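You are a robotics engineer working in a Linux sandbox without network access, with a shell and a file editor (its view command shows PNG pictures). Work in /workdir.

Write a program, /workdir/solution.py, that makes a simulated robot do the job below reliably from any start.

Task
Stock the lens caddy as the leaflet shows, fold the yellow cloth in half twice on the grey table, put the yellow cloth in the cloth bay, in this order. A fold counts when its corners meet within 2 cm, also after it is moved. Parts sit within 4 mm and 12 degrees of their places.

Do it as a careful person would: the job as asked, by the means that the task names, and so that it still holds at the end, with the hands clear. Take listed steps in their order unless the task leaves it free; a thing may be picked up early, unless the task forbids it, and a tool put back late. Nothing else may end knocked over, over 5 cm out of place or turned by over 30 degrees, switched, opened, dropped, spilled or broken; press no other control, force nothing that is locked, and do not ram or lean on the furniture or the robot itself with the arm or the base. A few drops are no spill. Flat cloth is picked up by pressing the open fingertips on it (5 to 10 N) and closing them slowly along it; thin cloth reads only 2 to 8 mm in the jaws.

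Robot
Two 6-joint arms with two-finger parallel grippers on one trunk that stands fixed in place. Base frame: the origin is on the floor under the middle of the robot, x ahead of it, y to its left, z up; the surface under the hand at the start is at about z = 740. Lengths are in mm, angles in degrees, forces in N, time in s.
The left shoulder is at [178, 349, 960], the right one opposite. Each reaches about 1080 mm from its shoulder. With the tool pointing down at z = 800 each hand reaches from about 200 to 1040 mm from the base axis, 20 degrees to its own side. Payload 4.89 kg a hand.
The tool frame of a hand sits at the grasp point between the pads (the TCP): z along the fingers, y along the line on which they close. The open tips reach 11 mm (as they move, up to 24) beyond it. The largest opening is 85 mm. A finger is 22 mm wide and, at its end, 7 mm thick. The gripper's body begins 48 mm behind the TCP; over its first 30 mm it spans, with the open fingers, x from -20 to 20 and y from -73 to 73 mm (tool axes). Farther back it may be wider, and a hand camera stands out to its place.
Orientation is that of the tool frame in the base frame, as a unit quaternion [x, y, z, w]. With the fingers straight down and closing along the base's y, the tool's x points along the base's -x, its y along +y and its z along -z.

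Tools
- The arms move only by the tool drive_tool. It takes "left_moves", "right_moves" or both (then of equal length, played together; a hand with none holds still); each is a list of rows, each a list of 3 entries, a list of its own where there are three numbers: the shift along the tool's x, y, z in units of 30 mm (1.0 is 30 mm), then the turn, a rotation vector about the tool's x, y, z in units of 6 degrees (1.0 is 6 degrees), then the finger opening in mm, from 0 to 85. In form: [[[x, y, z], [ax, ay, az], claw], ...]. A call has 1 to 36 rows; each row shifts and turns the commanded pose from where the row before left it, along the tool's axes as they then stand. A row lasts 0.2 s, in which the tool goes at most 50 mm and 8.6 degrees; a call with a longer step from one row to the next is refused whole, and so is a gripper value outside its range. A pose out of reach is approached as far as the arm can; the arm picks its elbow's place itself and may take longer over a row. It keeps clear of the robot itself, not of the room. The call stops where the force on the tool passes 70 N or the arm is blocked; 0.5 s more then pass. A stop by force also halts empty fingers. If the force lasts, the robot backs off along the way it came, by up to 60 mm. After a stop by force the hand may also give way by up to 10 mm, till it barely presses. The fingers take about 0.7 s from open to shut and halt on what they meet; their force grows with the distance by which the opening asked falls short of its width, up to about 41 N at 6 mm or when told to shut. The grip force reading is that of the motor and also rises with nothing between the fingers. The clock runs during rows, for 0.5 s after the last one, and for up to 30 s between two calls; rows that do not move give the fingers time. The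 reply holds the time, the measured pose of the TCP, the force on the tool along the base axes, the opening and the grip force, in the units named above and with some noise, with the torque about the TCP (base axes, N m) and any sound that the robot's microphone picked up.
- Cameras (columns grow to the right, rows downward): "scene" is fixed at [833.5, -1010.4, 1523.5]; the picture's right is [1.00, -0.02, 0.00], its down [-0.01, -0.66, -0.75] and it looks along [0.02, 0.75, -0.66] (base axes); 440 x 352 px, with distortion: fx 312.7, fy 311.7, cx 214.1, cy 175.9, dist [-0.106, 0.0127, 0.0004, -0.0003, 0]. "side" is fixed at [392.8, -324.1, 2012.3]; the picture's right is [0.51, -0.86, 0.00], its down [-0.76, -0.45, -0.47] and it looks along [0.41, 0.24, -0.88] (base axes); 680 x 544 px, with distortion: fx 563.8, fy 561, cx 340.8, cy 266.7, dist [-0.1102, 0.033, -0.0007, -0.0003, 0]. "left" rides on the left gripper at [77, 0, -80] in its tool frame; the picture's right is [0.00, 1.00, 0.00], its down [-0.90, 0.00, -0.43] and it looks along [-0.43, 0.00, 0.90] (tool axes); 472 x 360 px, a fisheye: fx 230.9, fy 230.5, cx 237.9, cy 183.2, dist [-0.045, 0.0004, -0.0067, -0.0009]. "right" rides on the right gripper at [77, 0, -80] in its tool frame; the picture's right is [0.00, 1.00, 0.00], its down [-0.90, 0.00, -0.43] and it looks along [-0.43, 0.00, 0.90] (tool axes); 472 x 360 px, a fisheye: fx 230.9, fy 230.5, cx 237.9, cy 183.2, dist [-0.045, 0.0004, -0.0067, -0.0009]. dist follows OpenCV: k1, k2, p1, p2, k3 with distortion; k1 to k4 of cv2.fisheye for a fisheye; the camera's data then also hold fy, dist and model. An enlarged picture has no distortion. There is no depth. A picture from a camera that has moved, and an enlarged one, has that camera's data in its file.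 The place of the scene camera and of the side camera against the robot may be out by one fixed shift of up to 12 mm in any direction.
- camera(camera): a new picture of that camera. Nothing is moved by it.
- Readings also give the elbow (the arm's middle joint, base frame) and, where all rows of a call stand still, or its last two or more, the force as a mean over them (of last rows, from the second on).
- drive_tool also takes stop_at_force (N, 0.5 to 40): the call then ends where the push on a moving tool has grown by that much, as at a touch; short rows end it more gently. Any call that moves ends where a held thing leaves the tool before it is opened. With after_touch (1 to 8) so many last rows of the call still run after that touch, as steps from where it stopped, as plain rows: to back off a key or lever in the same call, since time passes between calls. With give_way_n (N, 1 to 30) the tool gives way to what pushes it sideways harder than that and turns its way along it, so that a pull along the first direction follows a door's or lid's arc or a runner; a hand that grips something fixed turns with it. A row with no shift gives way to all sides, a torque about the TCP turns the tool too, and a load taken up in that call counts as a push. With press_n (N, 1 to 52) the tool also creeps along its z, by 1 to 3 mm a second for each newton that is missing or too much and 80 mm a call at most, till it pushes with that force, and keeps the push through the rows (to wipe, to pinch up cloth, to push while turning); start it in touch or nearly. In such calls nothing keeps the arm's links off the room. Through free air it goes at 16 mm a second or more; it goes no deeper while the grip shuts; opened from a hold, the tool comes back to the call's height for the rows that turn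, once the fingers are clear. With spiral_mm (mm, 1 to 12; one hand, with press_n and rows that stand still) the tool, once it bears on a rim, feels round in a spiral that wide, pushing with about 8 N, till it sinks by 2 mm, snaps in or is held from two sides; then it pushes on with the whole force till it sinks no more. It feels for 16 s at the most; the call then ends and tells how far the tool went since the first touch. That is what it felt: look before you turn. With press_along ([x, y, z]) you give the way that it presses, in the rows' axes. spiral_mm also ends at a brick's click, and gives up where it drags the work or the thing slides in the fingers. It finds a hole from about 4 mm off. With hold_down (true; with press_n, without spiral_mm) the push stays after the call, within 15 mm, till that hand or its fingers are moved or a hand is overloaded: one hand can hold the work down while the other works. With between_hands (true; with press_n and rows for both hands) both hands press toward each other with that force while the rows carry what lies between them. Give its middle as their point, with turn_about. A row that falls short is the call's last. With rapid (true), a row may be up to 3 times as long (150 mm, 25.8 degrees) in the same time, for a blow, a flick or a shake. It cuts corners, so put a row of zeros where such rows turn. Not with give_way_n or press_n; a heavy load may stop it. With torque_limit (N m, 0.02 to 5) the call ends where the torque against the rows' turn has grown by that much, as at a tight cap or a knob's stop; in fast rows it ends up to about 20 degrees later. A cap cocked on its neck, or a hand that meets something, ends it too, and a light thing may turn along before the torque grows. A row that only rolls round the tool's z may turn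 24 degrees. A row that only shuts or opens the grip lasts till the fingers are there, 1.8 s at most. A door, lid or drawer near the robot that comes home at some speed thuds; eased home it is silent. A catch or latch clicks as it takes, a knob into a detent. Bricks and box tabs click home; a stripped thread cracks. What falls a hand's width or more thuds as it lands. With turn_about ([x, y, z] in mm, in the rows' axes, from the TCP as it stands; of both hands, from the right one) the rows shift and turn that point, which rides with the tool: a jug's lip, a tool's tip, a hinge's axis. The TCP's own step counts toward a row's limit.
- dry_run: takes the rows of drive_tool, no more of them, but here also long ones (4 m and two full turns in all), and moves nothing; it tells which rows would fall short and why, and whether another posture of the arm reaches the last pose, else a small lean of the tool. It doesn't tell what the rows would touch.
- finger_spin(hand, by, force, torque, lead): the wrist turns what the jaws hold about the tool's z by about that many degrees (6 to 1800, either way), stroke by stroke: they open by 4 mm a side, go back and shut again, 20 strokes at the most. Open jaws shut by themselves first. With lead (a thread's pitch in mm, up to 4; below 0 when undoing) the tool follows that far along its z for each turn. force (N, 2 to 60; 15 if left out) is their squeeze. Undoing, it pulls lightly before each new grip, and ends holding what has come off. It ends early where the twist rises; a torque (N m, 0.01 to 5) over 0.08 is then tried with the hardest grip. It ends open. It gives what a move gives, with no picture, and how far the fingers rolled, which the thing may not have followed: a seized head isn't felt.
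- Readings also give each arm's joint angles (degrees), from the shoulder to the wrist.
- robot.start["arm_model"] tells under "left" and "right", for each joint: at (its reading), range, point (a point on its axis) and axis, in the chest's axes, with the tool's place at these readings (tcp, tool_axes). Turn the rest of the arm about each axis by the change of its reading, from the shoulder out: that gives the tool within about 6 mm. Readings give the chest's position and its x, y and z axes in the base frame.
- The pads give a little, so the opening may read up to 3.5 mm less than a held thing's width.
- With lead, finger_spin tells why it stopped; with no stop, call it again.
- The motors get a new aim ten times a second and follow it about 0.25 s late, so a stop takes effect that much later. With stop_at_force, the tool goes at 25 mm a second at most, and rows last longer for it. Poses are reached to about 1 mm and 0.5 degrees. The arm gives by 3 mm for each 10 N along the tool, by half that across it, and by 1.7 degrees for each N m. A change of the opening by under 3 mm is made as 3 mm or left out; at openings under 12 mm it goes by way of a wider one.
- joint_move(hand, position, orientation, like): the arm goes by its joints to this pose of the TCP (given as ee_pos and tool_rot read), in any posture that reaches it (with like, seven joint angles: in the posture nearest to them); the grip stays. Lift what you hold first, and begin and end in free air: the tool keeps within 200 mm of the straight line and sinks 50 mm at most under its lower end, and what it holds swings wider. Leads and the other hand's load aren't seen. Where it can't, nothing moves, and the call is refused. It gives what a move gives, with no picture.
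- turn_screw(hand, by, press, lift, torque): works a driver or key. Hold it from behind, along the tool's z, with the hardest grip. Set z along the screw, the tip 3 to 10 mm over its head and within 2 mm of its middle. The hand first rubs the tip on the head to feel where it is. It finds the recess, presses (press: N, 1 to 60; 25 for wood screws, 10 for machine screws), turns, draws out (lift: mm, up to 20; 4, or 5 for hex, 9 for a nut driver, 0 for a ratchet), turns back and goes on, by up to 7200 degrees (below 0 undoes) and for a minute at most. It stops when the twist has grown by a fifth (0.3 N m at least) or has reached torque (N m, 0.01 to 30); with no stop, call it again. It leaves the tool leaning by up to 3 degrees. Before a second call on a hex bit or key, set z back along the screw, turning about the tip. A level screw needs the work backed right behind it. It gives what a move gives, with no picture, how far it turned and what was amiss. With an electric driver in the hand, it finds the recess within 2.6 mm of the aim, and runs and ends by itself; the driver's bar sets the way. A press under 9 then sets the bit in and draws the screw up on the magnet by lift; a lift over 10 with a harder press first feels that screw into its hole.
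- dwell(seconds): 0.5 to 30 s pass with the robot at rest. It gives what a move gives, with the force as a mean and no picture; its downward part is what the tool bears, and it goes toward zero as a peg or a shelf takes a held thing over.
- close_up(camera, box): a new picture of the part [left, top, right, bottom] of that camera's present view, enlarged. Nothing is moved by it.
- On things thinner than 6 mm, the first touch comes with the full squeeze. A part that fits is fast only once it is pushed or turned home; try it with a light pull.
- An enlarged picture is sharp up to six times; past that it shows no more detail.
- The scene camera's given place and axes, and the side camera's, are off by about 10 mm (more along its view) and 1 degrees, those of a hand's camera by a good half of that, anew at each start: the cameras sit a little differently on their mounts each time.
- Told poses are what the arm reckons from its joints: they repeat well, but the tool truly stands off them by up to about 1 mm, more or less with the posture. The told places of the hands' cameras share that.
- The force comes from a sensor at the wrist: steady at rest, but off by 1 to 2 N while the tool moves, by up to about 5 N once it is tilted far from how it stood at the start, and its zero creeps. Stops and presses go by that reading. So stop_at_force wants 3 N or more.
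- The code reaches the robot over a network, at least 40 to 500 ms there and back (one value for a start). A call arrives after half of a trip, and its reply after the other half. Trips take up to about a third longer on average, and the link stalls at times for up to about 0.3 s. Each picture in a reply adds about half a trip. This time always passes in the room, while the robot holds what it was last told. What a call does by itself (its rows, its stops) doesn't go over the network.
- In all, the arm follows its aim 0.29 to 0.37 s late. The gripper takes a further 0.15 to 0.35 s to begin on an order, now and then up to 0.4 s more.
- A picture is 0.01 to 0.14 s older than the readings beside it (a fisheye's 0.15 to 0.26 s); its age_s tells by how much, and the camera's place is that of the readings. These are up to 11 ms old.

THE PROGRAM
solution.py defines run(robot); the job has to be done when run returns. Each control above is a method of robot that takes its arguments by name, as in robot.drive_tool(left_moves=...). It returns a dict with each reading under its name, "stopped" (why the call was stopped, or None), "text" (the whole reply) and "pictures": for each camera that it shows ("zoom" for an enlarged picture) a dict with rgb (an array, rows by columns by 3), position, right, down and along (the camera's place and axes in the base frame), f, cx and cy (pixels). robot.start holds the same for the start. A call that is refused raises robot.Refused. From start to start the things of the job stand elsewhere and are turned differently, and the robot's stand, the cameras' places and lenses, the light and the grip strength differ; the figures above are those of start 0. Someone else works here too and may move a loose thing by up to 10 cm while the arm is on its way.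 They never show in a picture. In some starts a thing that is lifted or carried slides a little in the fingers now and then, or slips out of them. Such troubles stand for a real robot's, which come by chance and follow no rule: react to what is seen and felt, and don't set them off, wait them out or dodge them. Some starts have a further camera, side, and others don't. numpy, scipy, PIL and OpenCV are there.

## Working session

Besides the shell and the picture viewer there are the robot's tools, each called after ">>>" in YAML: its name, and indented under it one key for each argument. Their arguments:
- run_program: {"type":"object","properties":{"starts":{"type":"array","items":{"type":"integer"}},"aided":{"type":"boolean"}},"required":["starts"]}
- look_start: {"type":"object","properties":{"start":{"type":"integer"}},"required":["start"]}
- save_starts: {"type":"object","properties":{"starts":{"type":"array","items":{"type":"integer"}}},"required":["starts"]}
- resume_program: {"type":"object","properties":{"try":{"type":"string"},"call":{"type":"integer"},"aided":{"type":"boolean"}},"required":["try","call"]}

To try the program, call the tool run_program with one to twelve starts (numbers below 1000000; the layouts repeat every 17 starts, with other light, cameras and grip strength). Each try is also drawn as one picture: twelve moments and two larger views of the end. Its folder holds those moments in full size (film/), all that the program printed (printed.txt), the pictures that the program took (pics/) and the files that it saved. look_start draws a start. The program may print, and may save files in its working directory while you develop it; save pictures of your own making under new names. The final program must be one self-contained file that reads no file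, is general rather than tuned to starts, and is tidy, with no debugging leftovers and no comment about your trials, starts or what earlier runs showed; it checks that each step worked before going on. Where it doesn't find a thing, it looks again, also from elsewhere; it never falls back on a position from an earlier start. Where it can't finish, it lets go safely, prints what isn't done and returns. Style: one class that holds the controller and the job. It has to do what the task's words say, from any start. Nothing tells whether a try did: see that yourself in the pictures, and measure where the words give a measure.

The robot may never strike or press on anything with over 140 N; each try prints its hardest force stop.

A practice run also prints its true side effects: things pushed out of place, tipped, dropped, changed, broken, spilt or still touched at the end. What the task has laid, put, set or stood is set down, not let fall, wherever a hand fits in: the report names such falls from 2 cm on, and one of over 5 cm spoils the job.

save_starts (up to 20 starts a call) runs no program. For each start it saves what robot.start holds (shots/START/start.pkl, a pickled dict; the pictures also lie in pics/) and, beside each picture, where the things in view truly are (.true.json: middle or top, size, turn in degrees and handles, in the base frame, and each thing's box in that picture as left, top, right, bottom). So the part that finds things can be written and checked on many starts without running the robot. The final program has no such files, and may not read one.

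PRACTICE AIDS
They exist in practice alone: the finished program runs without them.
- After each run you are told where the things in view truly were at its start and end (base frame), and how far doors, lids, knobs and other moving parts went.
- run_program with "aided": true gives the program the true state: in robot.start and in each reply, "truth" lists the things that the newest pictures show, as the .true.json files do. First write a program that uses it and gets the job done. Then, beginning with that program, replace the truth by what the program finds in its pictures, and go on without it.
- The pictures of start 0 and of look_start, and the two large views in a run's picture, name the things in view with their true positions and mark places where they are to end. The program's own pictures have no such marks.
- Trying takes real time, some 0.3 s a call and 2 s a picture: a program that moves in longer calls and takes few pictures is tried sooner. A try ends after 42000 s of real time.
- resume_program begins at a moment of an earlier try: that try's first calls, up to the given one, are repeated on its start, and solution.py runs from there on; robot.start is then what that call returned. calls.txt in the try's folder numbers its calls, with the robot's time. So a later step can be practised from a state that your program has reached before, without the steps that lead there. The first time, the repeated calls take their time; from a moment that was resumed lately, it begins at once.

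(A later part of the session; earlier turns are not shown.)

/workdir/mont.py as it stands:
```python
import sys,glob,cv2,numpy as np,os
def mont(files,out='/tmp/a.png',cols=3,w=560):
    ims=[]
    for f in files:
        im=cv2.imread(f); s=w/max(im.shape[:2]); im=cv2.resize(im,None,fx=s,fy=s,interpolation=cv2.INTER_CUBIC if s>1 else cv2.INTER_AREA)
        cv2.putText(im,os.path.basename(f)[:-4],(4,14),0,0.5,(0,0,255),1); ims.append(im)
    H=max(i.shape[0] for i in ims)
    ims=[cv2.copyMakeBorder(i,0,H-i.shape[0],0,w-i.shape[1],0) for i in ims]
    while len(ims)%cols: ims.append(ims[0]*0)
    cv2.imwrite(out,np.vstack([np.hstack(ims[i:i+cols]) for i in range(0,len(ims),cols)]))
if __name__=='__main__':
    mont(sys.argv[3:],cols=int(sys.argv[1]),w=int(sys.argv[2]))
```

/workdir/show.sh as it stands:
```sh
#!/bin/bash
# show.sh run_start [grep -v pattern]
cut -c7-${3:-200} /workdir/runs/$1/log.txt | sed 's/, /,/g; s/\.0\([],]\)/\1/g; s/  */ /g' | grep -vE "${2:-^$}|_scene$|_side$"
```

```bash
cd /workdir && cat src/25_table.py src/30_caddy.py src/45_spot.py
```

```text
    # --------------------------------------------------------------- the table

    def survey(self, hand, views):
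        """Pictures of the table from high above, for views given as x, y and lean."""
        pictures = []
        for x, y, lean in views:
            pose = self.viewpoint(hand, [x, y, TABLE_Z], 420, 0, lean)
            if pose is not None:
                self.travel(hand, pose, rest=2)
                pictures.append(self.look(hand))
                if self.held:
                    self.carried()
                    pictures[-1] = self.without(pictures[-1], [self.held])
        return pictures

    def spot_table(self, pictures):
        """The low and high corner of the table's top, or None."""
        grid = self.plane((250, -1000), (1300, 800), 4.0, TABLE_Z)
        grey = [(picture["hsv"][..., 1] < 0.13) & (picture["hsv"][..., 2] > 0.55)
                & (picture["tone"] @ [1, -1.88, 1] > 0) for picture in pictures]
        top = self.share(pictures, grey, grid)[0]
        bounds = np.zeros((2, 2))
        for axis, least in ((1, 800), (0, 380)):
            steps = ndimage.gaussian_filter1d(top.sum(1 - axis), 1.0, order=1)
            line = grid[..., axis].mean(1 - axis)
            pairs = (steps[:, None] - steps) * (line - line[:, None] > least)
            bounds[:, axis] = line[list(np.unravel_index(pairs.argmax(), pairs.shape))]
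            top *= np.abs(grid[..., 1] - (bounds[1, 1] - 300)) < 300
        return bounds if pairs.max() > 20 else None

    # --------------------------------------------------------------- the caddy

    def in_caddy(self, point):
        return self.caddy[0] + self.caddy[1].apply(point)

    def hole(self, name):
        """Where a part's foot stands when it is in its hole."""
        return self.in_caddy([*PARTS[name]["hole"][:2], CADDY_FLOOR])

    def caddy_shape(self, picture, body):
        """The rims of the empty holes and the walls' upper edges."""
        points, tangents = [], []
        for name, part in PARTS.items():
            if name not in self.stocked:
                x, y, radius = part["hole"]
                angle = np.linspace(0, 2 * np.pi, 40, endpoint=False)
                ring = np.stack([np.cos(angle), np.sin(angle), 0 * angle], -1)
                points.append([x, y, FOAM_TOP] + radius * ring)
                tangents.append(np.cross(UP, ring))
        eye = body[1].inv().apply(picture["eye"] - body[0])
        for axis in (0, 1):
            for sign in (-1, 1):
                wall = np.zeros((int(CADDY_HALF[1 - axis] / 8), 3))
                wall[:, axis] = sign * CADDY_HALF[axis]
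                wall[:, 1 - axis] = np.linspace(-0.95, 0.95, len(wall)) * CADDY_HALF[1 - axis]
                wall[:, 2] = CADDY_TOP if sign * eye[axis] < CADDY_HALF[axis] else 0.5
                points.append(wall)
                tangents.append(np.tile(np.eye(3)[1 - axis], (len(wall), 1)))
        return np.concatenate(points), np.concatenate(tangents), {}

    def spot_caddy(self, pictures):
        """The caddy's rough place from its blue bay and dark foam, or None."""
        grid = self.plane(self.table[0] - 30, self.table[1] + 30, 5.0, TABLE_Z + 20)
        blue = [self.coloured(picture, "blue") for picture in pictures]
        dark = [tint | (picture["hsv"][..., 2] < 0.62) for tint, picture in zip(blue, pictures)]
        blue, dark = (self.share(pictures, masks, grid)[0].astype(np.float32) for masks in (blue, dark))
        around = self.plane((-200, -200), (201, 201), 5.0, 0)
        best, most = None, 0.75
        for angle in range(0, 360, 3):
            local = self.turn(-angle).apply(around.reshape(-1, 3))[:, :2].reshape(*around.shape[:2], 2)
            outside = (np.abs(local) - CADDY_HALF).max(-1)
            bay, foam = (outside < 0) & (local[..., 1] > -15), (outside < 0) & (local[..., 1] < -15)
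            rim = (outside > 4) & (outside < 20)
            score = (cv2.filter2D(blue, -1, bay / bay.sum() - 0.5 * foam / foam.sum() - 0.5 * rim / rim.sum())
                     + cv2.filter2D(dark, -1, 0.7 * (foam / foam.sum() - rim / rim.sum())))
            if score.max() > most:
                most = score.max()
                best = grid.reshape(-1, 3)[score.argmax()] * [1, 1, 0] + TABLE_Z * UP, self.turn(angle)
        self.note("spot caddy", most)
        return best

    def fit_caddy(self, picture, span):
        """The caddy as a picture shows it, within span of where it was, and the fit's quality."""
        turns = [self.turn(angle) * self.caddy[1] for angle in ((-2.5, 0, 2.5) if span > 6 else (0,))]
        body, _ = max((self.search(picture, self.caddy_shape, (self.caddy[0], rotation), span, 2.0)
                       for rotation in turns), key=lambda found: found[1])
        slack = [3, 3, 0, 0, 0, 2 if span > 6 else 0.2] if self.mount[picture["hand"]].any() else [3, 3, 5, 0.5, 0.5, 2]
        return self.align(picture, self.caddy_shape, body, slack, (3.0, 1.5, 1.0))

    def foam_corners(self):
        return self.in_caddy([[x, y, FOAM_TOP] for x in (-102, 102) for y in (-168, -8)])

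    def calibrate(self, hand):
        """Finds how the hand's camera sits on its mount, from views of the caddy's holes."""
        self.opening[hand] = 85.0
        matches = []
        for yaw, distance, lean, aside in CALIBRATION_VIEWS:
            middle = self.in_caddy(FOAM_MIDDLE)
            yaw += self.bearing(hand, middle)
            poses = (self.viewpoint(hand, middle + self.turn(yaw).apply([0, aside, 0]), distance + more, yaw, lean)
                     for more in range(0, 200, 25))
            pose = next((pose for pose in poses if pose is not None), None)
            if pose is None:
                continue
            self.travel(hand, pose, TABLE_Z + 160, rest=2)
            picture = self.look(hand, self.foam_corners())
            body, quality = self.fit_caddy(picture, 26)
            if quality > 0.55:
                matches.append(self.match(picture, self.caddy_shape, body, 1.0))
        if len(matches) < 4:
            return False
        slack = [20, 20, 0, 0, 0, 5, 1, 1, 1, 0.12, 0.12, 0.12]
        body, quality = self.solve(matches, self.caddy, slack)
        matches = [self.match(self.mounted(pair["picture"], self.mount[hand]), self.caddy_shape, body, 1.0)
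                   for pair in matches]
        body, quality = self.solve(matches, body, slack)
        self.note("calibration", hand, self.mount[hand], quality, body[0], body[1].as_euler("ZYX", degrees=True)[0])
        if quality < 0.65:
            self.mount[hand] = np.zeros(6)
            return False
        self.caddy = body
        return True

    def surface(self, name, body):
        """Points all over a part."""
        heights, radii = np.array([point[:2] for point in PARTS[name]["profile"]], float).T
        angle = np.linspace(0, 2 * np.pi, 16, endpoint=False)
        ring = np.stack([np.cos(angle), np.sin(angle), 0 * angle], -1)
        heights = np.maximum.accumulate(heights) + 1e-3 * np.arange(len(heights))
        points = [np.interp(z, heights, radii) * ring + z * UP for z in np.linspace(0, self.height(name), 13)]
        return body[0] + body[1].apply(np.concatenate(points))

    def without(self, picture, names):
        """The picture with these parts marked as hiding what lies behind them."""
        clear = picture["open"].copy()
        for name in names:
            pixels = np.clip(self.project(picture, self.surface(name, self.parts[name])), -3000, 3000)
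            hull = cv2.convexHull(pixels.astype(np.int32))
            cv2.fillConvexPoly(clear, hull, 0.0)
            cv2.polylines(clear, [hull], True, 0.0, 3)
        return dict(picture, open=clear)

    def shows(self, picture, points):
        """Whether the points are in view, not far off and not behind the fingers."""
        points = np.atleast_2d(points)
        near = np.linalg.norm(points - picture["eye"], axis=-1) < 620
        return np.mean(near & (self.sample(picture["open"], self.project(picture, points)) > 0.99)) > 0.8

    def hints(self, name, pictures, level, count):
        """The places on a level over the table at which the pictures agree on a part's telling colour."""
        colour = PARTS[name]["mark"][0]
        grid = self.plane(self.table[0], self.table[1], 4.0, TABLE_Z + level)
        hint = self.share(pictures, [self.coloured(picture, colour) for picture in pictures], grid)[0]
        hint = ndimage.gaussian_filter(hint, 1.5) - 0.7 * ndimage.gaussian_filter(hint, 9.0)
        for other, body in self.parts.items():
            middle = body[0] + body[1].apply(self.height(other) / 2 * UP)
            hint[np.linalg.norm(grid[..., :2] - middle[:2], axis=-1) < PARTS[other]["hole"][2] + 8] = 0
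        hint[grid[..., 1] < self.table[1][1] - 900] = 0
        peaks = (hint == ndimage.maximum_filter(hint, 7)) & (hint > 0.1)
        return grid[peaks][np.argsort(-hint[peaks])[:4 * count if colour == "speck" else count]]

    def rate(self, name, pictures, bodies, span, pitch):
        """Shifts each guess at a part to where the pictures together fit it best; the best first, with scores."""
        shifts = self.plane((-span, -span), (span + 0.1, span + 0.1), pitch, 0).reshape(-1, 3)
        shape, found = self.part_shape(name), []
        for body in bodies:
            views = [picture for picture in pictures if self.shows(picture, body[0] + body[1].apply(30 * UP))]
            views = sorted(views, key=lambda picture: np.linalg.norm(picture["eye"] - body[0]))[:4]
            if views:
                scores = sum(self.sweep(picture, shape, body, shifts, pitch) for picture in views) / (len(views) + 0.4)
                found.append((scores.max(), (body[0] + shifts[scores.argmax()], body[1])))
        return sorted(found, key=lambda entry: -entry[0])

    def resting(self, name, mark, heading, tilt):
        """A part tilted towards a heading, with its mark over this place and its lowest point on the ground."""
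        rotation = Rotation.from_euler("ZY", [heading, tilt], degrees=True)
        foot = mark - rotation.apply(PARTS[name]["mark"][1] * UP)
        points = self.surface(name, (foot, rotation))
        lowest = points[points[:, 2].argmin()]
        return foot + (self.ground(mark if tilt % 90 == 0 else lowest) - lowest[2]) * UP, rotation

    def spot_part(self, name, pictures):
        """A part that stands upright, or None."""
        places = self.hints(name, pictures, PARTS[name]["mark"][1], 6)
        found = self.rate(name, pictures, [self.resting(name, place, 0, 0) for place in places], 12, 3.0)
        self.note("spot", name, [(round(float(s), 2), b[0].round().tolist()) for s, b in found[:3]])
        for score, body in found[:4]:
            body = body if score > 0.45 else score > 0.2 and self.inspect(name, body, 12)
            if body:
                return body
        return None

    def spot_fallen(self, name, pictures):
        """A part that lies, leans or stands on its head, or None."""
        radius = PARTS[name]["hole"][2]
        places = [*self.hints(name, pictures, radius + 3, 3), *self.hints(name, pictures, FOAM_TOP + radius, 2)]
        guesses = [self.resting(name, place, heading, 90) for place in places for heading in range(0, 360, 20)]
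        guesses += [self.resting(name, place, 0, tilt) for place in places for tilt in (0, 180)]
        tried = []
        for score, body in self.rate(name, pictures, guesses, 16, 4.0):
            mark = body[0] + body[1].apply(PARTS[name]["mark"][1] * UP)
            if len(tried) < 3 and score > 0.08 and all(np.linalg.norm(mark - other) > 50 for other in tried):
                tried.append(mark)
                self.note("fallen?", name, score, body[0], body[1].apply(UP))
                found = self.inspect_fallen(name, mark)
                if found:
                    return found
        return None

    def inspect_fallen(self, name, mark):
        """Looks from three sides at a part that may lie in any way near a place."""
        pictures = []
        for turn, lean in ((0, 0), (70, 22), (-70, 22)):
            if self.go_see(mark, 280, turn, lean):
                pictures.append(self.without(self.look(WORKER, mark + 105 * AROUND), set(self.parts) - {name}))
        ways = [(heading, 90) for heading in range(0, 360, 10)] + [(0, 0), (0, 180)]
        ways += [(heading, tilt) for tilt in (15, 32, 50, 65, 78, 102, 115, 130) for heading in range(0, 360, 20)]
        guesses = [self.resting(name, mark, *way) for way in ways]
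        guesses += [(foot + lift * UP, rotation) for foot, rotation in guesses[:36] for lift in (-18, 10, 20)]
        shape, fits = self.part_shape(name), []
        for _, body in self.rate(name, pictures, guesses, 16, 4.0)[:10]:
            for reach in (5.0, 3.0, 1.5, 1.0):
                matches = [self.match(picture, shape, body, reach) for picture in pictures]
                body, quality = self.solve(matches, body, [5, 5, 5, 8, 8, 0], body[1])
            fits += [(score * quality, body) for score, _ in self.rate(name, pictures, [body], 0, 1.5)]
        score, body = max(fits, key=lambda fit: fit[0], default=(0, None))
        for picture in pictures[:3] if body else ():
            self.note("fallen", name, score, body[0], body[1].apply(UP), picture=picture, shape=shape, body=body)
        return body if score > 0.22 else None

    def ground(self, place):
        """The height of what a thing at this place would stand on."""
        local = self.caddy[1].inv().apply(np.r_[place[:2], TABLE_Z] - self.caddy[0])
        if (np.abs(local[:2]) > CADDY_HALF).any():
            return TABLE_Z
        sunk = any(np.hypot(*(local[:2] - part["hole"][:2])) < part["hole"][2] / 2 for part in PARTS.values())
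        return TABLE_Z + (CADDY_FLOOR if sunk or local[1] > BAY_MIDDLE[1] - BAY_HALF[1] else FOAM_TOP)

    def fit_part(self, name, picture, body, span):
        """An upright part as a picture shows it within span of a place, or None."""
        shape = self.part_shape(name)
        nearer = [other for other, (place, _) in self.parts.items() if other != name
                  and np.linalg.norm(place - picture["eye"]) < np.linalg.norm(body[0] - picture["eye"])]
        picture = self.without(picture, nearer)
        body, score = self.search(picture, shape, body, span, 2.0)
        body, quality = self.align(picture, shape, body, [2, 2, 0, 0, 0, 0])
        self.note("fit", name, score, quality, body[0], picture=picture, shape=shape, body=body)
        return body if score > 0.27 and quality > 0.55 else None

    def go_see(self, point, distance, turn, lean):
        """Brings the working hand's camera to bear on a point; tells whether it could."""
        for more in range(0, 150, 25):
            pose = self.viewpoint(WORKER, point, distance + more, self.bearing(WORKER, point) + turn, lean)
            if pose is not None:
                return not self.travel(WORKER, pose, rest=2)
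        return False

    def inspect(self, name, body, span):
        """Looks closely, from one side after another, for an upright part near a place."""
        for turn in (0, 60, -60):
            if self.go_see(body[0] + 30 * UP, 250, turn, 25):
                found = self.fit_part(name, self.look(WORKER, self.around(name, body, span)), body, span)
                if found:
                    return found
        return None

    def around(self, name, body, span):
        """Points that bound a part wherever it is within span."""
        return (self.surface(name, body)[::4, None] + (span + 6) * AROUND).reshape(-1, 3)

    def overview(self):
        """Pictures of the end of the table that the caddy and the parts are on."""
        (front, _), (back, left) = self.table
        near, far = [[(x, left - y, lean) for y in (110, 370, 630)] for x, lean in ((front + 110, 0), (back - 150, 10))]
        return self.survey(WORKER, near + far[::-1])

    def find_caddy(self, pictures):
        """Finds the caddy anew, and with it the parts that it holds."""
        body = self.spot_caddy(pictures)
        if body is None:
            return False
        self.caddy = body
        if not self.mount[WORKER].any():
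            return self.calibrate(WORKER)
        for turn in (0, 70, -70):
            if self.go_see(self.in_caddy(FOAM_MIDDLE), 330, turn, 0) and self.follow_caddy(self.look(WORKER), 16):
                return True
        return False

    def follow_caddy(self, picture, span):
        """Brings the caddy's place up to date from a picture; tells whether the picture showed it."""
        if self.held:
            self.carried()
        body, quality = self.fit_caddy(self.without(picture, self.parts), span)
        self.note("caddy", quality, body[0], body[1].as_euler("ZYX", degrees=True)[0], picture=self.without(picture, self.parts), shape=self.caddy_shape, body=body)
        if quality < 0.55:
            return False
        self.caddy = body
        self.parts.update({name: (self.hole(name), Rotation.identity()) for name in self.stocked})
        return True

    def find_things(self):
        """Finds the caddy, the cloth and every loose part anew."""
        self.parts = {}
        for _ in range(3):
            pictures = self.overview()
            if self.find_caddy(pictures):
                break
        else:
            raise self.Unfinished("the caddy was not found")
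        pictures = [self.mounted(picture, self.mount[WORKER]) for picture in pictures]
        grid = self.plane(self.table[0], self.table[1], 8.0, TABLE_Z + 20)
        yellow = self.share(pictures, [self.coloured(picture, "yellow") for picture in pictures], grid)[0]
        self.heap = grid[ndimage.binary_opening(yellow > 0.5, iterations=2)]
        for spot in (self.spot_part, self.spot_fallen):
            for name in sorted(PARTS, key=lambda name: PARTS[name]["mark"][0] == "speck"):
                body = name not in self.parts and spot(name, pictures)
                if body:
                    self.parts[name] = body
```

```bash
cd /workdir && cat src/50_stock.py ex_stock.py devlib.py; ls runs/013*/
```

```text
    # ------------------------------------------------------- stocking the caddy

    def obstacles(self, name):
        """Points on the caddy and on every part but this one."""
        top = self.plane(-CADDY_HALF, CADDY_HALF + 1, 7.0, CADDY_TOP).reshape(-1, 3)
        wall = (CADDY_HALF - np.abs(top[:, :2])).min(1) < 5
        foam = top[top[:, 1] < BAY_MIDDLE[1] - BAY_HALF[1]] - (CADDY_TOP - FOAM_TOP) * UP
        parts = [self.surface(other, body) for other, body in self.parts.items() if other != name]
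        return np.vstack([self.in_caddy(top[wall]), self.in_caddy(foam), self.heap, *parts])

    def grasp(self, name, foot, yaw, pitch):
        """The pose that has an upright part at this place between the pads."""
        height, width = PARTS[name]["hold"]
        pose = np.array([0, 0, 0, yaw, pitch, 0], float)
        lean = np.radians(abs(pitch))
        pinch = foot + (height + 10 * np.cos(lean) + 11 * np.sin(lean)) * UP
        pose[:3] = pinch - self.attitude(pose).apply((self.tip_length(width) - 10) * UP)
        return pose

    def room(self, pose, opening, points):
        """The room round the working hand on its way down to a pose, up to 12 mm; below zero it can't go there."""
        way = [self.raised(pose, by) for by in (0, 15, 35, 60, 125)]
        if self.corners(pose, opening)[:, 2].min() < TABLE_Z + 1:
            return -1.0
        if not all(self.fits(WORKER, passed, 0, opening) for passed in way):
            return -1.0
        return min(12.0, *(self.gap(passed, opening, points) for passed in way[:4]))

    def roomiest(self, name, pose_at, opening):
        """Of the poses that a function gives for each yaw, the one with the most room, and that room."""
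        place = pose_at(0)[:3]
        points = self.obstacles(name)
        points = points[np.linalg.norm(points[:, :2] - place[:2], axis=1) < 260]
        poses = {turn: pose_at(self.bearing(WORKER, place) + turn) for turn in range(-140, 141, 10)}
        rooms = {turn: self.room(pose, opening, points) - abs(turn) / 100 for turn, pose in poses.items()}
        turn = max(rooms, key=rooms.get)
        return rooms[turn], poses[turn]

    def plan(self, name):
        """The pose and opening with which to pick a part so that it can also be set into its hole."""
        width, plans = PARTS[name]["hold"][1], []
        for pitch in (0, 10, -10, 20, -20, 30, 40):
            put = self.roomiest(name, lambda yaw: self.grasp(name, self.hole(name), yaw, pitch), width + RELEASE)[0]
            for spare in (18, 9):
                room, pose = self.roomiest(name, lambda yaw: self.grasp(name, self.parts[name][0], yaw, pitch), width + spare)
                if room > -0.9:
                    plans.append((min(room, put + 2, spare / 2) - abs(pitch) / 10, pose, width + spare))
            if plans and max(plan[0] for plan in plans) > 5:
                break
        self.note("plan", name, *max(plans, key=lambda plan: plan[0], default=[None]))
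        return max(plans, key=lambda plan: plan[0])[1:] if plans else None

    def unmoved(self, picture):
        """Whether the loose parts in this picture still are where they were seen."""
        for name, body in self.parts.items():
            clear = self.without(picture, set(self.parts) - {name})
            if name not in self.stocked and self.shows(clear, self.surface(name, body)):
                if self.search(picture, self.part_shape(name), body, 8, 2.0)[1] < 0.2:
                    self.note("moved", name, picture=picture, shape=self.part_shape(name), body=body)
                    return False
        return True

    def pick(self, name):
        """Takes an upright part up; tells whether it is in the hand."""
        found = self.inspect(name, self.parts[name], 14)
        if found is None or not self.unmoved(self.look(WORKER)):
            return False
        self.parts[name] = found
        plan = self.plan(name)
        if plan is None:
            return False
        pose, self.opening[WORKER] = plan
        height = PARTS[name]["hold"][0]
        if self.travel(WORKER, self.raised(pose, CARRY - height), pose[2] + CARRY, rest=2):
            return False
        for rise in (self.height(name) + 8 - height, 0):
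            found = self.fit_part(name, self.look(WORKER, self.around(name, self.parts[name], 8)), self.parts[name], 8)
            if found is not None:
                self.parts[name] = found
                pose = self.grasp(name, found[0], *pose[3:5])
            if found is None or self.lower(self.raised(pose, rise)) > 2:
                self.go(WORKER, self.raised(pose, CARRY))
                return False
        return self.take(name)

    def lower(self, pose, step=5.0):
        """Brings the working hand over a pose and down to it till it touches; returns the height left."""
        over = np.r_[pose[:2], self.pose(WORKER)[2], pose[3:]]
        self.go(WORKER, over, pose, step=step, rest=2, stop_at_force=6)
        return self.pose(WORKER)[2] - pose[2]

    def take(self, name):
        """Shuts the fingers on a part and lifts it; tells whether it came along."""
        self.jaws({WORKER: PARTS[name]["hold"][1] - SQUEEZE}, 5)
        self.note("grip", name, self.width(WORKER), self.now[WORKER + "_grip_force"], self.now[WORKER + "_force"])
        here, (foot, rotation) = self.pose(WORKER), self.parts[name]
        back = self.attitude(here).inv()
        axis = self.unit(back.apply(rotation.apply(UP)) * [1, 0, 1])
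        swing = Rotation.from_euler("y", np.arctan2(axis[0], axis[2]))
        self.held, self.in_hand = name, (back.apply(foot - here[:3]) * [1, 0, 1], swing)
        if self.holds():
            self.go(WORKER, self.raised(here, 10), step=5.0)
        if self.holds():
            self.go(WORKER, self.raised(here, TABLE_Z + CARRY - min(foot[2], here[2])), step=25.0, rest=2)
        return self.holds()

    def holds(self):
        """Whether the jaws still stand on the part. If they don't, the hand is opened and drawn up."""
        if self.held and "left the tool" in (self.now["stopped"] or ""):
            self.jaws({WORKER: self.opening[WORKER]}, 4)
        if self.held and not self.opening[WORKER] + 1.0 < self.width(WORKER) < PARTS[self.held]["hold"][1] + 7:
            self.note("LOST", self.held, self.width(WORKER), self.pose(WORKER))
            self.let_go()
        return self.held is not None

    def let_go(self):
        """Opens the fingers a little and draws them straight up."""
        self.jaws({WORKER: max(PARTS[self.held]["hold"][1], self.width(WORKER)) + RELEASE}, 4)
        self.held = None
        here = self.pose(WORKER)
        self.go(WORKER, self.raised(here, max(0.0, TABLE_Z + 165 - here[2])), step=25.0, rest=2)

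    def carried(self):
        """The held part as it stands in the room now."""
        pose = self.pose(WORKER)
        rotation = self.attitude(pose)
        self.parts[self.held] = pose[:3] + rotation.apply(self.in_hand[0]), rotation * self.in_hand[1]
        return self.parts[self.held]

    def fit_held(self, picture):
        """Sees how far the part has slid in the fingers; tells whether it could be made out."""
        name = self.held
        pose, outline = self.pose(WORKER), self.part_shape(name)
        rotation = self.attitude(pose)
        pinch, (foot, upright) = pose[:3] + rotation.apply(12 * UP), self.carried()
        squash = max(0.0, 1 - (self.width(WORKER) + 1.2) / PARTS[name]["hold"][1])
        across = upright.inv().apply(rotation.apply([0, 1, 0]))

        def shape(picture, body):
            points, tangents, _ = outline(picture, body)
            points = points - squash * np.outer(points @ across, across)
            telling = np.abs(tangents @ across) > 0.6
            telling |= np.arange(len(points)) % 4 == 0
            return points[telling], tangents[telling], {}

        slides = self.plane((-8, -8), (8.1, 18), 1.0, 0)[..., [0, 2, 1]]
        fits = []
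        for tilt in (0, -6, 6, -12, 12, -18, 18):
            swing = Rotation.from_rotvec(rotation.apply([0, tilt, 0]), degrees=True)
            start = pinch + swing.apply(foot - pinch), swing * upright
            scores = self.sweep(picture, shape, start, rotation.apply(slides.reshape(-1, 3)), 1.0)
            scores = scores.reshape(slides.shape[:2])
            peaks = scores == ndimage.maximum_filter(scores, 4)
            for slide in slides[peaks][np.argsort(-scores[peaks])[:1 if tilt else 4]]:
                body = start[0] + rotation.apply(slide), start[1]
                body, quality = self.align(picture, shape, body, [0.5, 0, 0.5, 0, 1 if tilt else 0, 0], (1.0,), rotation)
                score = self.sweep(picture, shape, body, np.zeros((1, 3)), 0.5)[0] + quality / 3
                fits.append((score - 0.004 * np.linalg.norm(slide) - (0.07 + 0.003 * abs(tilt) if tilt else 0), quality, tilt, body))
        score, quality, tilt, body = max(fits, key=lambda fit: fit[0])
        self.note("held", name, score, quality, rotation.inv().apply(body[0] - foot), tilt, self.width(WORKER), picture=picture, shape=shape, body=body)
        if score < 0.45:
            return False
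        self.in_hand = rotation.inv().apply(body[0] - pose[:3]), rotation.inv() * body[1]
        self.carried()
        return True

    def placing(self, foot, yaw, tilt=0.0):
        """The pose at this yaw that has the held part's foot at a place, upright or at a tilt."""
        axis = self.in_hand[1].apply(UP)
        upright = np.degrees(np.arctan2(-axis[0], -axis[2]))
        pose = np.array([0, 0, 0, yaw, upright - np.sign(upright) * tilt, 0])
        pose[:3] = foot - self.attitude(pose).apply(self.in_hand[0])
        return pose

    def insert(self):
        """Sets the held part into its hole; tells whether it went home."""
        name = self.held
        for _ in range(2):
            room, pose = self.roomiest(name, lambda yaw: self.placing(self.hole(name), yaw), PARTS[name]["hold"][1] + RELEASE)
            pose = self.raised(pose, CARRY)
            if room < -0.9 or self.travel(WORKER, pose, pose[2], step=30.0, rest=2) or not self.holds():
                return False
            picture = self.look(WORKER)
            self.fit_held(picture)
            if self.follow_caddy(picture, 12):
                break
            self.find_things()
        else:
            return False
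        for rise in (FOAM_TOP + 8, FOAM_TOP + 2):
            if self.lower(self.placing(self.hole(name) + rise * UP, pose[3])) > 2:
                self.go(WORKER, self.raised(self.pose(WORKER), 6), rest=2)
            if not self.holds():
                return False
            view = [self.around(name, self.carried(), 8), self.around(name, (self.hole(name), self.caddy[1]), 30)]
            picture = self.look(WORKER, np.vstack(view))
            self.fit_held(picture)
            if not self.follow_caddy(picture, 4) and not self.follow_caddy(self.look(WORKER), 8):
                return False
        home = self.placing(self.hole(name), pose[3])
        self.settle(WORKER, self.raised(home, FOAM_TOP))
        left = self.lower(self.raised(home, -4), 2.0) - 4
        self.note("insert", name, self.pose(WORKER) - home, self.now[WORKER + "_force"])
        if left > 5 and self.holds():
            down = self.attitude(home).inv().apply(-UP).tolist()
            self.drive({WORKER: self.still(WORKER, 4)}, press_n=9, spiral_mm=4, press_along=down)
            self.note("spiral", self.pose(WORKER) - home)
        return self.holds() and self.pose(WORKER)[2] < home[2] + 7

    def seated(self, name, picture):
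        """Whether a picture shows a part sitting upright at the bottom of its hole."""
        shape, home = self.part_shape(name), (self.hole(name), Rotation.identity())
        self.parts[name] = home
        nearer = [other for other in self.parts if other != name and self.height(other) > self.height(name) - 25]
        clear = self.without(picture, nearer)
        body, quality = self.align(clear, shape, home, [1, 1, 2, 1, 1, 0])
        score = self.sweep(clear, shape, body, np.zeros((1, 3)), 1.5)[0]
        top = self.height(name) * UP
        miss = body[0] + body[1].apply(top) - home[0] - top
        self.note("seated", name, score, quality, miss, self.tilt(body), picture=picture, shape=shape, body=body)
        return quality > 0.55 and score > 0.25 and np.hypot(*miss[:2]) < 5.5 and miss[2] < 8 and self.tilt(body) < 8

    def check_seat(self, name):
        """Looks, from one side after another, whether a part sits in its hole, and keeps the count."""
        home = self.hole(name), self.caddy[1]
        self.stocked.discard(name)
        for turn in (0, 90, -90):
            if self.go_see(home[0] + 40 * UP, 240, turn, 15) and self.seated(name, self.look(WORKER, self.around(name, home, 15))):
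                self.stocked.add(name)
                return True
        return False

    def set_down(self):
        """Stands the held part on a free place of the table, or lays it there if it can't be turned so far."""
        name, here = self.held, self.pose(WORKER)
        self.go(WORKER, self.raised(here, max(0.0, TRAVEL_Z - here[2])), step=25.0, rest=2)
        if not self.holds():
            return
        self.fit_held(self.look(WORKER))
        tilt, radius = (0, 0) if abs(self.placing(here[:3], 0)[4]) < 72 else (90, PARTS[name]["hole"][2] - 1)
        places = self.plane(self.table[1] - [np.ptp(self.table[:, 0]) - 70, 680], self.table[1] - 70, 20.0, TABLE_Z).reshape(-1, 3)
        free = np.linalg.norm(places[:, None, :2] - self.obstacles(name)[::3, :2], axis=-1).min(1)
        free *= [self.ground(place) == TABLE_Z for place in places]
        order = np.argsort(np.linalg.norm(places - here[:3], axis=1) / 20 - np.minimum(free, 85))
        options = [self.roomiest(name, lambda yaw: self.placing(place + radius * UP, yaw, tilt), PARTS[name]["hold"][1] + RELEASE)
                   for place in places[order[:24:3]]]
        pose = max(options, key=lambda option: min(option[0], 8))[1]
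        self.travel(WORKER, self.raised(pose, CARRY), step=25.0, rest=2)
        if self.holds():
            self.fit_held(self.look(WORKER))
            pose = self.placing(self.carried()[0] * [1, 1, 0] + (TABLE_Z + radius) * UP, pose[3], tilt)
            self.lower(self.raised(pose, 12))
            self.lower(self.raised(pose, -12), 2.0)
        if self.holds():
            self.note("set down", name, self.carried()[0], self.tilt(self.carried()), self.pose(WORKER))
            self.let_go()

    def take_fallen(self, name):
        """Takes a fallen part up in a way that lets the hand turn it upright; tells whether it is held."""
        body, (height, width) = self.parts[name], PARTS[name]["hold"]
        axis, points, plans = body[1].apply(UP), self.obstacles(name), []
        floor = self.surface(name, body)[:, 2].min() + 2.5
        for yaw in self.wrap(self.heading(axis) + np.arange(0, 360, 30), self.bearing(WORKER, body[0])):
            ahead, aside, up = self.turn(-yaw).apply(axis)
            swing = np.degrees(np.arctan2(ahead, up))
            swing -= 90 * np.sign(swing) * (abs(swing) > 125)
            for pitch, along, spare in product(range(-60, 61, 10), (8, 0, 16), (22, 12)):
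                if abs(aside) < 0.1 and -66 < pitch + swing < 52:
                    pose = np.array([0, 0, 0, yaw, pitch, 0], float)
                    pose[:3] = body[0] + (height + along) * axis - self.attitude(pose).apply((self.tip_length(width) - 10) * UP)
                    lift = max(0.0, floor - self.corners(pose, width)[:32, 2].min())
                    room = self.room(self.raised(pose, lift), width + spare, points)
                    ease = min(room, spare / 2) - max(abs(pitch), abs(pitch + swing)) / 10 - abs(along - 8) / 8
                    plans += [(ease, self.raised(pose, lift), width + spare)] if room >= 0 else []
        self.note("fallen plan", name, *max(plans, key=lambda plan: plan[0], default=[None]))
        if not plans:
            return False
        _, pose, self.opening[WORKER] = max(plans, key=lambda plan: plan[0])
        if self.travel(WORKER, self.raised(pose, CARRY)) or self.lower(pose) > 4:
            self.go(WORKER, self.raised(pose, CARRY))
            return False
        return self.take(name)

    def stock(self, name):
        """Puts one part into its hole; tells whether it sits there."""
        for attempt in range(7):
            if attempt or name not in self.parts:
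                self.opening[WORKER] = 85.0
                self.note("again", name, picture=self.look(WORKER))
                self.find_things()
            if name not in self.parts:
                if attempt > 1:
                    return False
            elif np.linalg.norm(self.parts[name][0] - self.hole(name)) < 6 and self.check_seat(name):
                return True
            elif self.tilt(self.parts[name]) > 8:
                self.take_fallen(name)
            elif self.pick(name) and self.insert():
                self.let_go()
                if self.check_seat(name):
                    return True
            if self.holds():
                self.set_down()
        return False

def run(robot):
    j = Job(Counted(robot))
    try:
        pics = j.survey('right', [(560,-400,0),(820,-330,26)])
        j.park('right')
        pics += j.survey('left', [(560,30,0),(560,330,0),(840,330,26),(840,30,26)])
        j.table=j.spot_table(pics); j.note('table',j.table)
        j.find_things()
        rng=np.random.default_rng(int(j.caddy[0][0]))
        drop=list(rng.choice(list(PARTS),2,replace=False))
        for n in PARTS:
            if n in drop and j.pick(n):
                p=j.pose('left'); q=p.copy(); q[:2]+=(j.hole(n)-p[:3])[:2]*rng.choice([.2,.5,.9]); q[4]+=rng.choice([-12,12])
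                j.go('left',q); j.jaws({'left':85.},8); j.held=None; j.note('DROPPED',n); j.parts.pop(n)
            j.note('RESULT',n,j.stock(n))
        j.park('left')
    except Job.Unfinished as e:
        j.note('UNFINISHED',e)
import pickle,glob,sys
from lib import *
np.set_printoptions(precision=2,suppress=True,linewidth=200)
def job(s=0):
    class R: Refused=Exception
    r=R(); r.start=pickle.load(open(f'/workdir/shots/{s%17}/start.pkl','rb')); j=Job(r); j.note=lambda *a,**k:None; j.keep=lambda *a,**k:None; return j
def redevelop(j,pic,opening=85,mount=None):
    h=pic['hand']
    if mount is not None: j.mount[h]=np.array(mount)
    A=np.array([pic['right'],pic['down'],pic['along']]).T
    A0=np.array([[0,1,0],[-.9031,0,-.4294],[-.4294,0,.9031]]).T
    R=Rotation.from_matrix(A@A0.T); p=pic['position']-R.apply(CAMERA_PLACE)
    y,pi,ro=(R*FINGERS_DOWN.inv()).as_euler('ZYX',degrees=True); j.skews[h]=[]
    return j.develop(h,{k:v for k,v in pic.items() if k not in ('eye','axes')},np.r_[p,y,-pi,ro],pic.get('opening',opening))
def draw(j,pic,shape,body,k=1):
    im=cv2.resize(pic['rgb'],None,fx=k,fy=k,interpolation=cv2.INTER_CUBIC); pts,_,_=shape(pic,body)
    for u in (j.project(pic,body[0]+body[1].apply(pts))+.5)*k-.5: cv2.circle(im,(int(u[0]*16),int(u[1]*16)),14,(255,0,255),-1,cv2.LINE_AA,4)
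    return im
def grid(ims,cols,out='/tmp/a.png'):
    ims=list(ims); H=max(i.shape[0] for i in ims); W=max(i.shape[1] for i in ims)
    ims=[cv2.copyMakeBorder(np.ascontiguousarray(i),0,H-i.shape[0],0,W-i.shape[1],0) for i in ims]
    while len(ims)%cols: ims.append(ims[0]*0)
    cv2.imwrite(out,np.vstack([np.hstack(ims[i:i+cols]) for i in range(0,len(ims),cols)])[...,::-1])
runs/013_start0/:
calls.txt
film
film.png
k001_heap.pkl
k005_apex.pkl
k009_flat.pkl
log.txt
n002_heap.jpg
n003_two_scene.jpg
n004_two_side.jpg
n006_apex.jpg
n007_edge_scene.jpg
n008_edge_side.jpg
n010_flat.jpg
n011_tent_scene.jpg
n012_tent_side.jpg
pics
printed.txt
solution.py

runs/013_start1/:
calls.txt
film
film.png
k001_heap.pkl
k005_apex.pkl
k009_flat.pkl
k013_fold1.pkl
log.txt
n002_heap.jpg
n003_two_scene.jpg
n004_two_side.jpg
n006_apex.jpg
n007_edge_scene.jpg
n008_edge_side.jpg
n010_flat.jpg
n011_tent_scene.jpg
n012_tent_side.jpg
n014_fold1.jpg
n015_fold1_scene.jpg
n016_fold1_side.jpg
pics
printed.txt
solution.py

runs/013_start10/:
calls.txt
film
film.png
k001_heap.pkl
k005_apex.pkl
k009_flat.pkl
k013_fold1.pkl
log.txt
n002_heap.jpg
n003_two_scene.jpg
n004_two_side.jpg
n006_apex.jpg
n007_edge_scene.jpg
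n008_edge_side.jpg
n010_flat.jpg
n011_tent_scene.jpg
n012_tent_side.jpg
n014_fold1.jpg
n015_fold1_scene.jpg
n016_fold1_side.jpg
pics
printed.txt
solution.py

runs/013_start16/:
calls.txt
film
film.png
k001_heap.pkl
k005_apex.pkl
k009_flat.pkl
k013_fold1.pkl
log.txt
n002_heap.jpg
n003_two_scene.jpg
n004_two_side.jpg
n006_apex.jpg
n007_edge_scene.jpg
n008_edge_side.jpg
n010_flat.jpg
n011_tent_scene.jpg
n012_tent_side.jpg
n014_fold1.jpg
n015_fold1_scene.jpg
n016_fold1_side.jpg
pics
printed.txt
solution.py

runs/013_start2/:
calls.txt
film
film.png
k001_heap.pkl
k005_apex.pkl
k009_flat.pkl
k013_fold1.pkl
log.txt
n002_heap.jpg
n003_two_scene.jpg
n004_two_side.jpg
n006_apex.jpg
n007_edge_scene.jpg
n008_edge_side.jpg
n010_flat.jpg
n011_tent_scene.jpg
n012_tent_side.jpg
n014_fold1.jpg
n015_fold1_scene.jpg
n016_fold1_side.jpg
pics
printed.txt
solution.py

runs/013_start8/:
calls.txt
film
film.png
k001_heap.pkl
k005_apex.pkl
k009_flat.pkl
k013_fold1.pkl
log.txt
n002_heap.jpg
n003_two_scene.jpg
n004_two_side.jpg
n006_apex.jpg
n007_edge_scene.jpg
n008_edge_side.jpg
n010_flat.jpg
n011_tent_scene.jpg
n012_tent_side.jpg
n014_fold1.jpg
n015_fold1_scene.jpg
n016_fold1_side.jpg
pics
printed.txt
solution.py
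```

```bash
cd /workdir && python3 mont.py 6 300 runs/013_start{0,1,2,8,10,16}/n002_heap.jpg runs/013_start{0,1,2,8,10,16}/n003*.jpg runs/013_start{0,1,2,8,10,16}/n00[56]_apex.jpg runs/013_start{0,1,2,8,10,16}/n0*_edge_scene.jpg runs/013_start{0,1,2,8,10,16}/n0*_flat.jpg 2>&1; ./show.sh 013_start1 | head -60
```

```text
 34.4 c17 calibration right [4.9,-4.2,-14.8,-0.5,0.6,0.5] 0.98 [746.3,115.6,740] -104.66
 34.4 c17 cal True
 40.6 c19 CL heap [[617,-139,742],[644,-228,741],[660,-372,741],[596,-252,778]] 779.00 0.21 sides [120,93,145,141]
 40.6 c19 n002 heap area 0.21
 40.6 c19 corner [618,-143] [0.2,-1] 26 angle 84.41
 48.5 c22 ST pressed l [430.6,479.7,1080,0.1,-0,0] [-0.2,0.7,-0.5] 85.30 r [622.7,-168.9,765.7,99.7,-0.1,0.1] [0,-0.2,1.4] 35.30
 56.5 c23 ST shut l [430.5,479.8,1080,0.1,-0,0] [-0.5,0.2,-0.6] 85.30 r [623.2,-168.7,767.3,100,0.2,-0.4] [-0.1,0.6,8.1] 7.60
 61.1 c25 CL hang [[614,-67,1073],[642,-138,988],[637,-128,842],[572,-108,913]] 1089.00 0.14 sides [170,114,146,98]
 65.5 c26 CL laid [[610,-398,773],[642,-391,756],[688,-267,749],[571,-334,768]] 788.00 0.26 sides [75,37,132,136]
 74.2 c29 ST pressed l [673.8,-290.2,766.8,-116.2,3.7,9] [-3.6,3.3,7.2] 35.60 r [605.6,-435.4,789.5,90.1,-0.1,0.1] [0.3,0.4,0.5] 2.90
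 82.8 c30 ST shut l [674.7,-290.5,765.2,-116.1,4.1,9.4] [-2.3,1.6,7] 1.40 r [605.7,-435.4,789.5,90.1,-0.1,0.1] [0,0.3,0.8] 2.90
 90.5 c34 ST stretched 98 l [657.7,-167,1010.3,-90.5,-0.3,0.2] [-0.3,-0.8,0] 1.40 r [656.4,-363.3,1010,89.9,0.2,-0.1] [-0.2,1.3,0.2] 3.20
 90.5 c34 CL stretched [[652,-326,998],[642,-305,993],[658,-143,998],[603,-321,844]] 1009.00 0.16 sides [162,24,163,242]
 96.8 c38 CL dragged [[432,-325,772],[423,-304,765],[438,-146,772],[524,-291,742]] 784.00 0.28 sides [103,24,159,171]
 104.2 c42 CL apex [[488,-210,447],[368,-167,582],[438,-146,772],[433,-165,537]] 779.00 0.12 sides [115,186,204,236]
 104.2 c42 n006 apex area 0.02
 104.2 c42 corner [453,-225] [-0.3,0.9] 68 angle 37.45
 110.5 c45 ST pressed l [438,-170.4,784,-90,-0,-0.2] [-0.4,0.1,0.2] 1.40 r [529.7,-225.3,944.2,-0.3,-0.2,0.2] [-0.1,0,0.5] 34.90
 114.7 c46 ST shut l [438.1,-170.4,784,-90,-0,-0.2] [-0.4,0.1,0] 1.40 r [529.8,-225.2,910.3,-0.3,-0,0.1] [-0.3,0.1,0.9] 0.00
 114.7 c46 CL apex held [[487,-210,447],[368,-167,582],[438,-146,772],[433,-165,537]] 779.00 0.12 sides [114,185,204,236]
 138.4 c62 ST stretched 169 l [507.5,-95.4,1010.1,-135,0.1,0.1] [-0.8,0.5,0.1] 1.40 r [507.4,-433.9,1009.8,-44.9,-0.1,-0] [-0.1,0.6,0.9] 0.00
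 138.4 c62 CL stretched [[429,-193,687],[520,-64,801],[525,-78,998],[525,-128,765]] 1006.00 0.13 sides [140,195,198,238]
 143.1 c66 CL low [[387,-163,512],[388,-48,645],[406,-82,837],[407,-117,603]] 845.00 0.10 sides [104,176,196,237]
 147.7 c68 CL flat [[427,-120,679],[518,-31,741],[724,-83,767],[483,-116,741]] 775.00 0.33 sides [84,142,214,245]
 147.7 c68 ST l [707.1,-99.8,779.6,-135.1,-0,0] [-1,0.4,-0.2] 1.40 r [707,-430.7,780.1,-44.9,-0.3,0.1] [-0.4,0.6,0.4] 0.00
 159.4 c73 CL flat [[432,-119,678],[518,-31,741],[734,-91,744],[483,-116,741]] 762.00 0.34 sides [81,138,224,252]
 159.4 c73 n010 flat area 0.33
 159.4 c73 CL CHECKPOINT [[432,-119,678],[518,-31,741],[734,-91,744],[483,-116,741]] 762.00 0.34 sides [81,138,224,252]
 171.5 c77 ST pressed l [610.1,-67.1,764.6,-161.4,-0.1,0.2] [-1.5,0.6,6.8] 34.90 r [475.2,-111.7,765,18.6,0.1,-0.4] [-0.9,-0.5,5.6] 35.60
 175.1 c78 ST shut l [610.2,-68.2,765.7,-161.5,0.1,0.1] [-0.4,-0.4,7.1] 1.40 r [475.6,-112.1,766.3,18.6,0.3,0.3] [-0.6,0,5.6] 2.50
 177.3 c79 CL tent [[390,-96,869],[529,-76,851],[660,1,792],[463,-95,808]] 915.00 0.21 sides [95,142,163,220]
 177.3 c79 ST l [609,-67,922.1,-161.5,0.3,-0.3] [-0.4,0.4,-0.1] 1.40 r [475,-112.1,924.7,18.6,0.1,0.3] [-0.4,0,0.2] 2.50
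 186.8 c84 ST stretched 122 l [675.9,-146.5,920,-90,0.7,-0.1] [0.4,-29.7,0.3] 1.40 r [676.1,-383.6,919.7,90.3,0.7,0.2] [-1,30.5,0.5] 2.20
 186.8 c84 CL tent [[681,-381,780],[633,-228,901],[653,-143,801],[671,-371,806]] 909.00 0.19 sides [30,201,133,229]
 190.7 c87 CL fold1 [[629,-386,742],[479,-226,754],[579,-136,741],[586,-387,741]] 776.00 0.41 sides [43,220,135,251]
 203.7 c92 CL fold1 [[629,-371,743],[470,-214,754],[583,-117,741],[582,-374,741]] 763.00 0.44 sides [47,224,149,257]
 203.7 c92 n014 fold1 area 0.46
```

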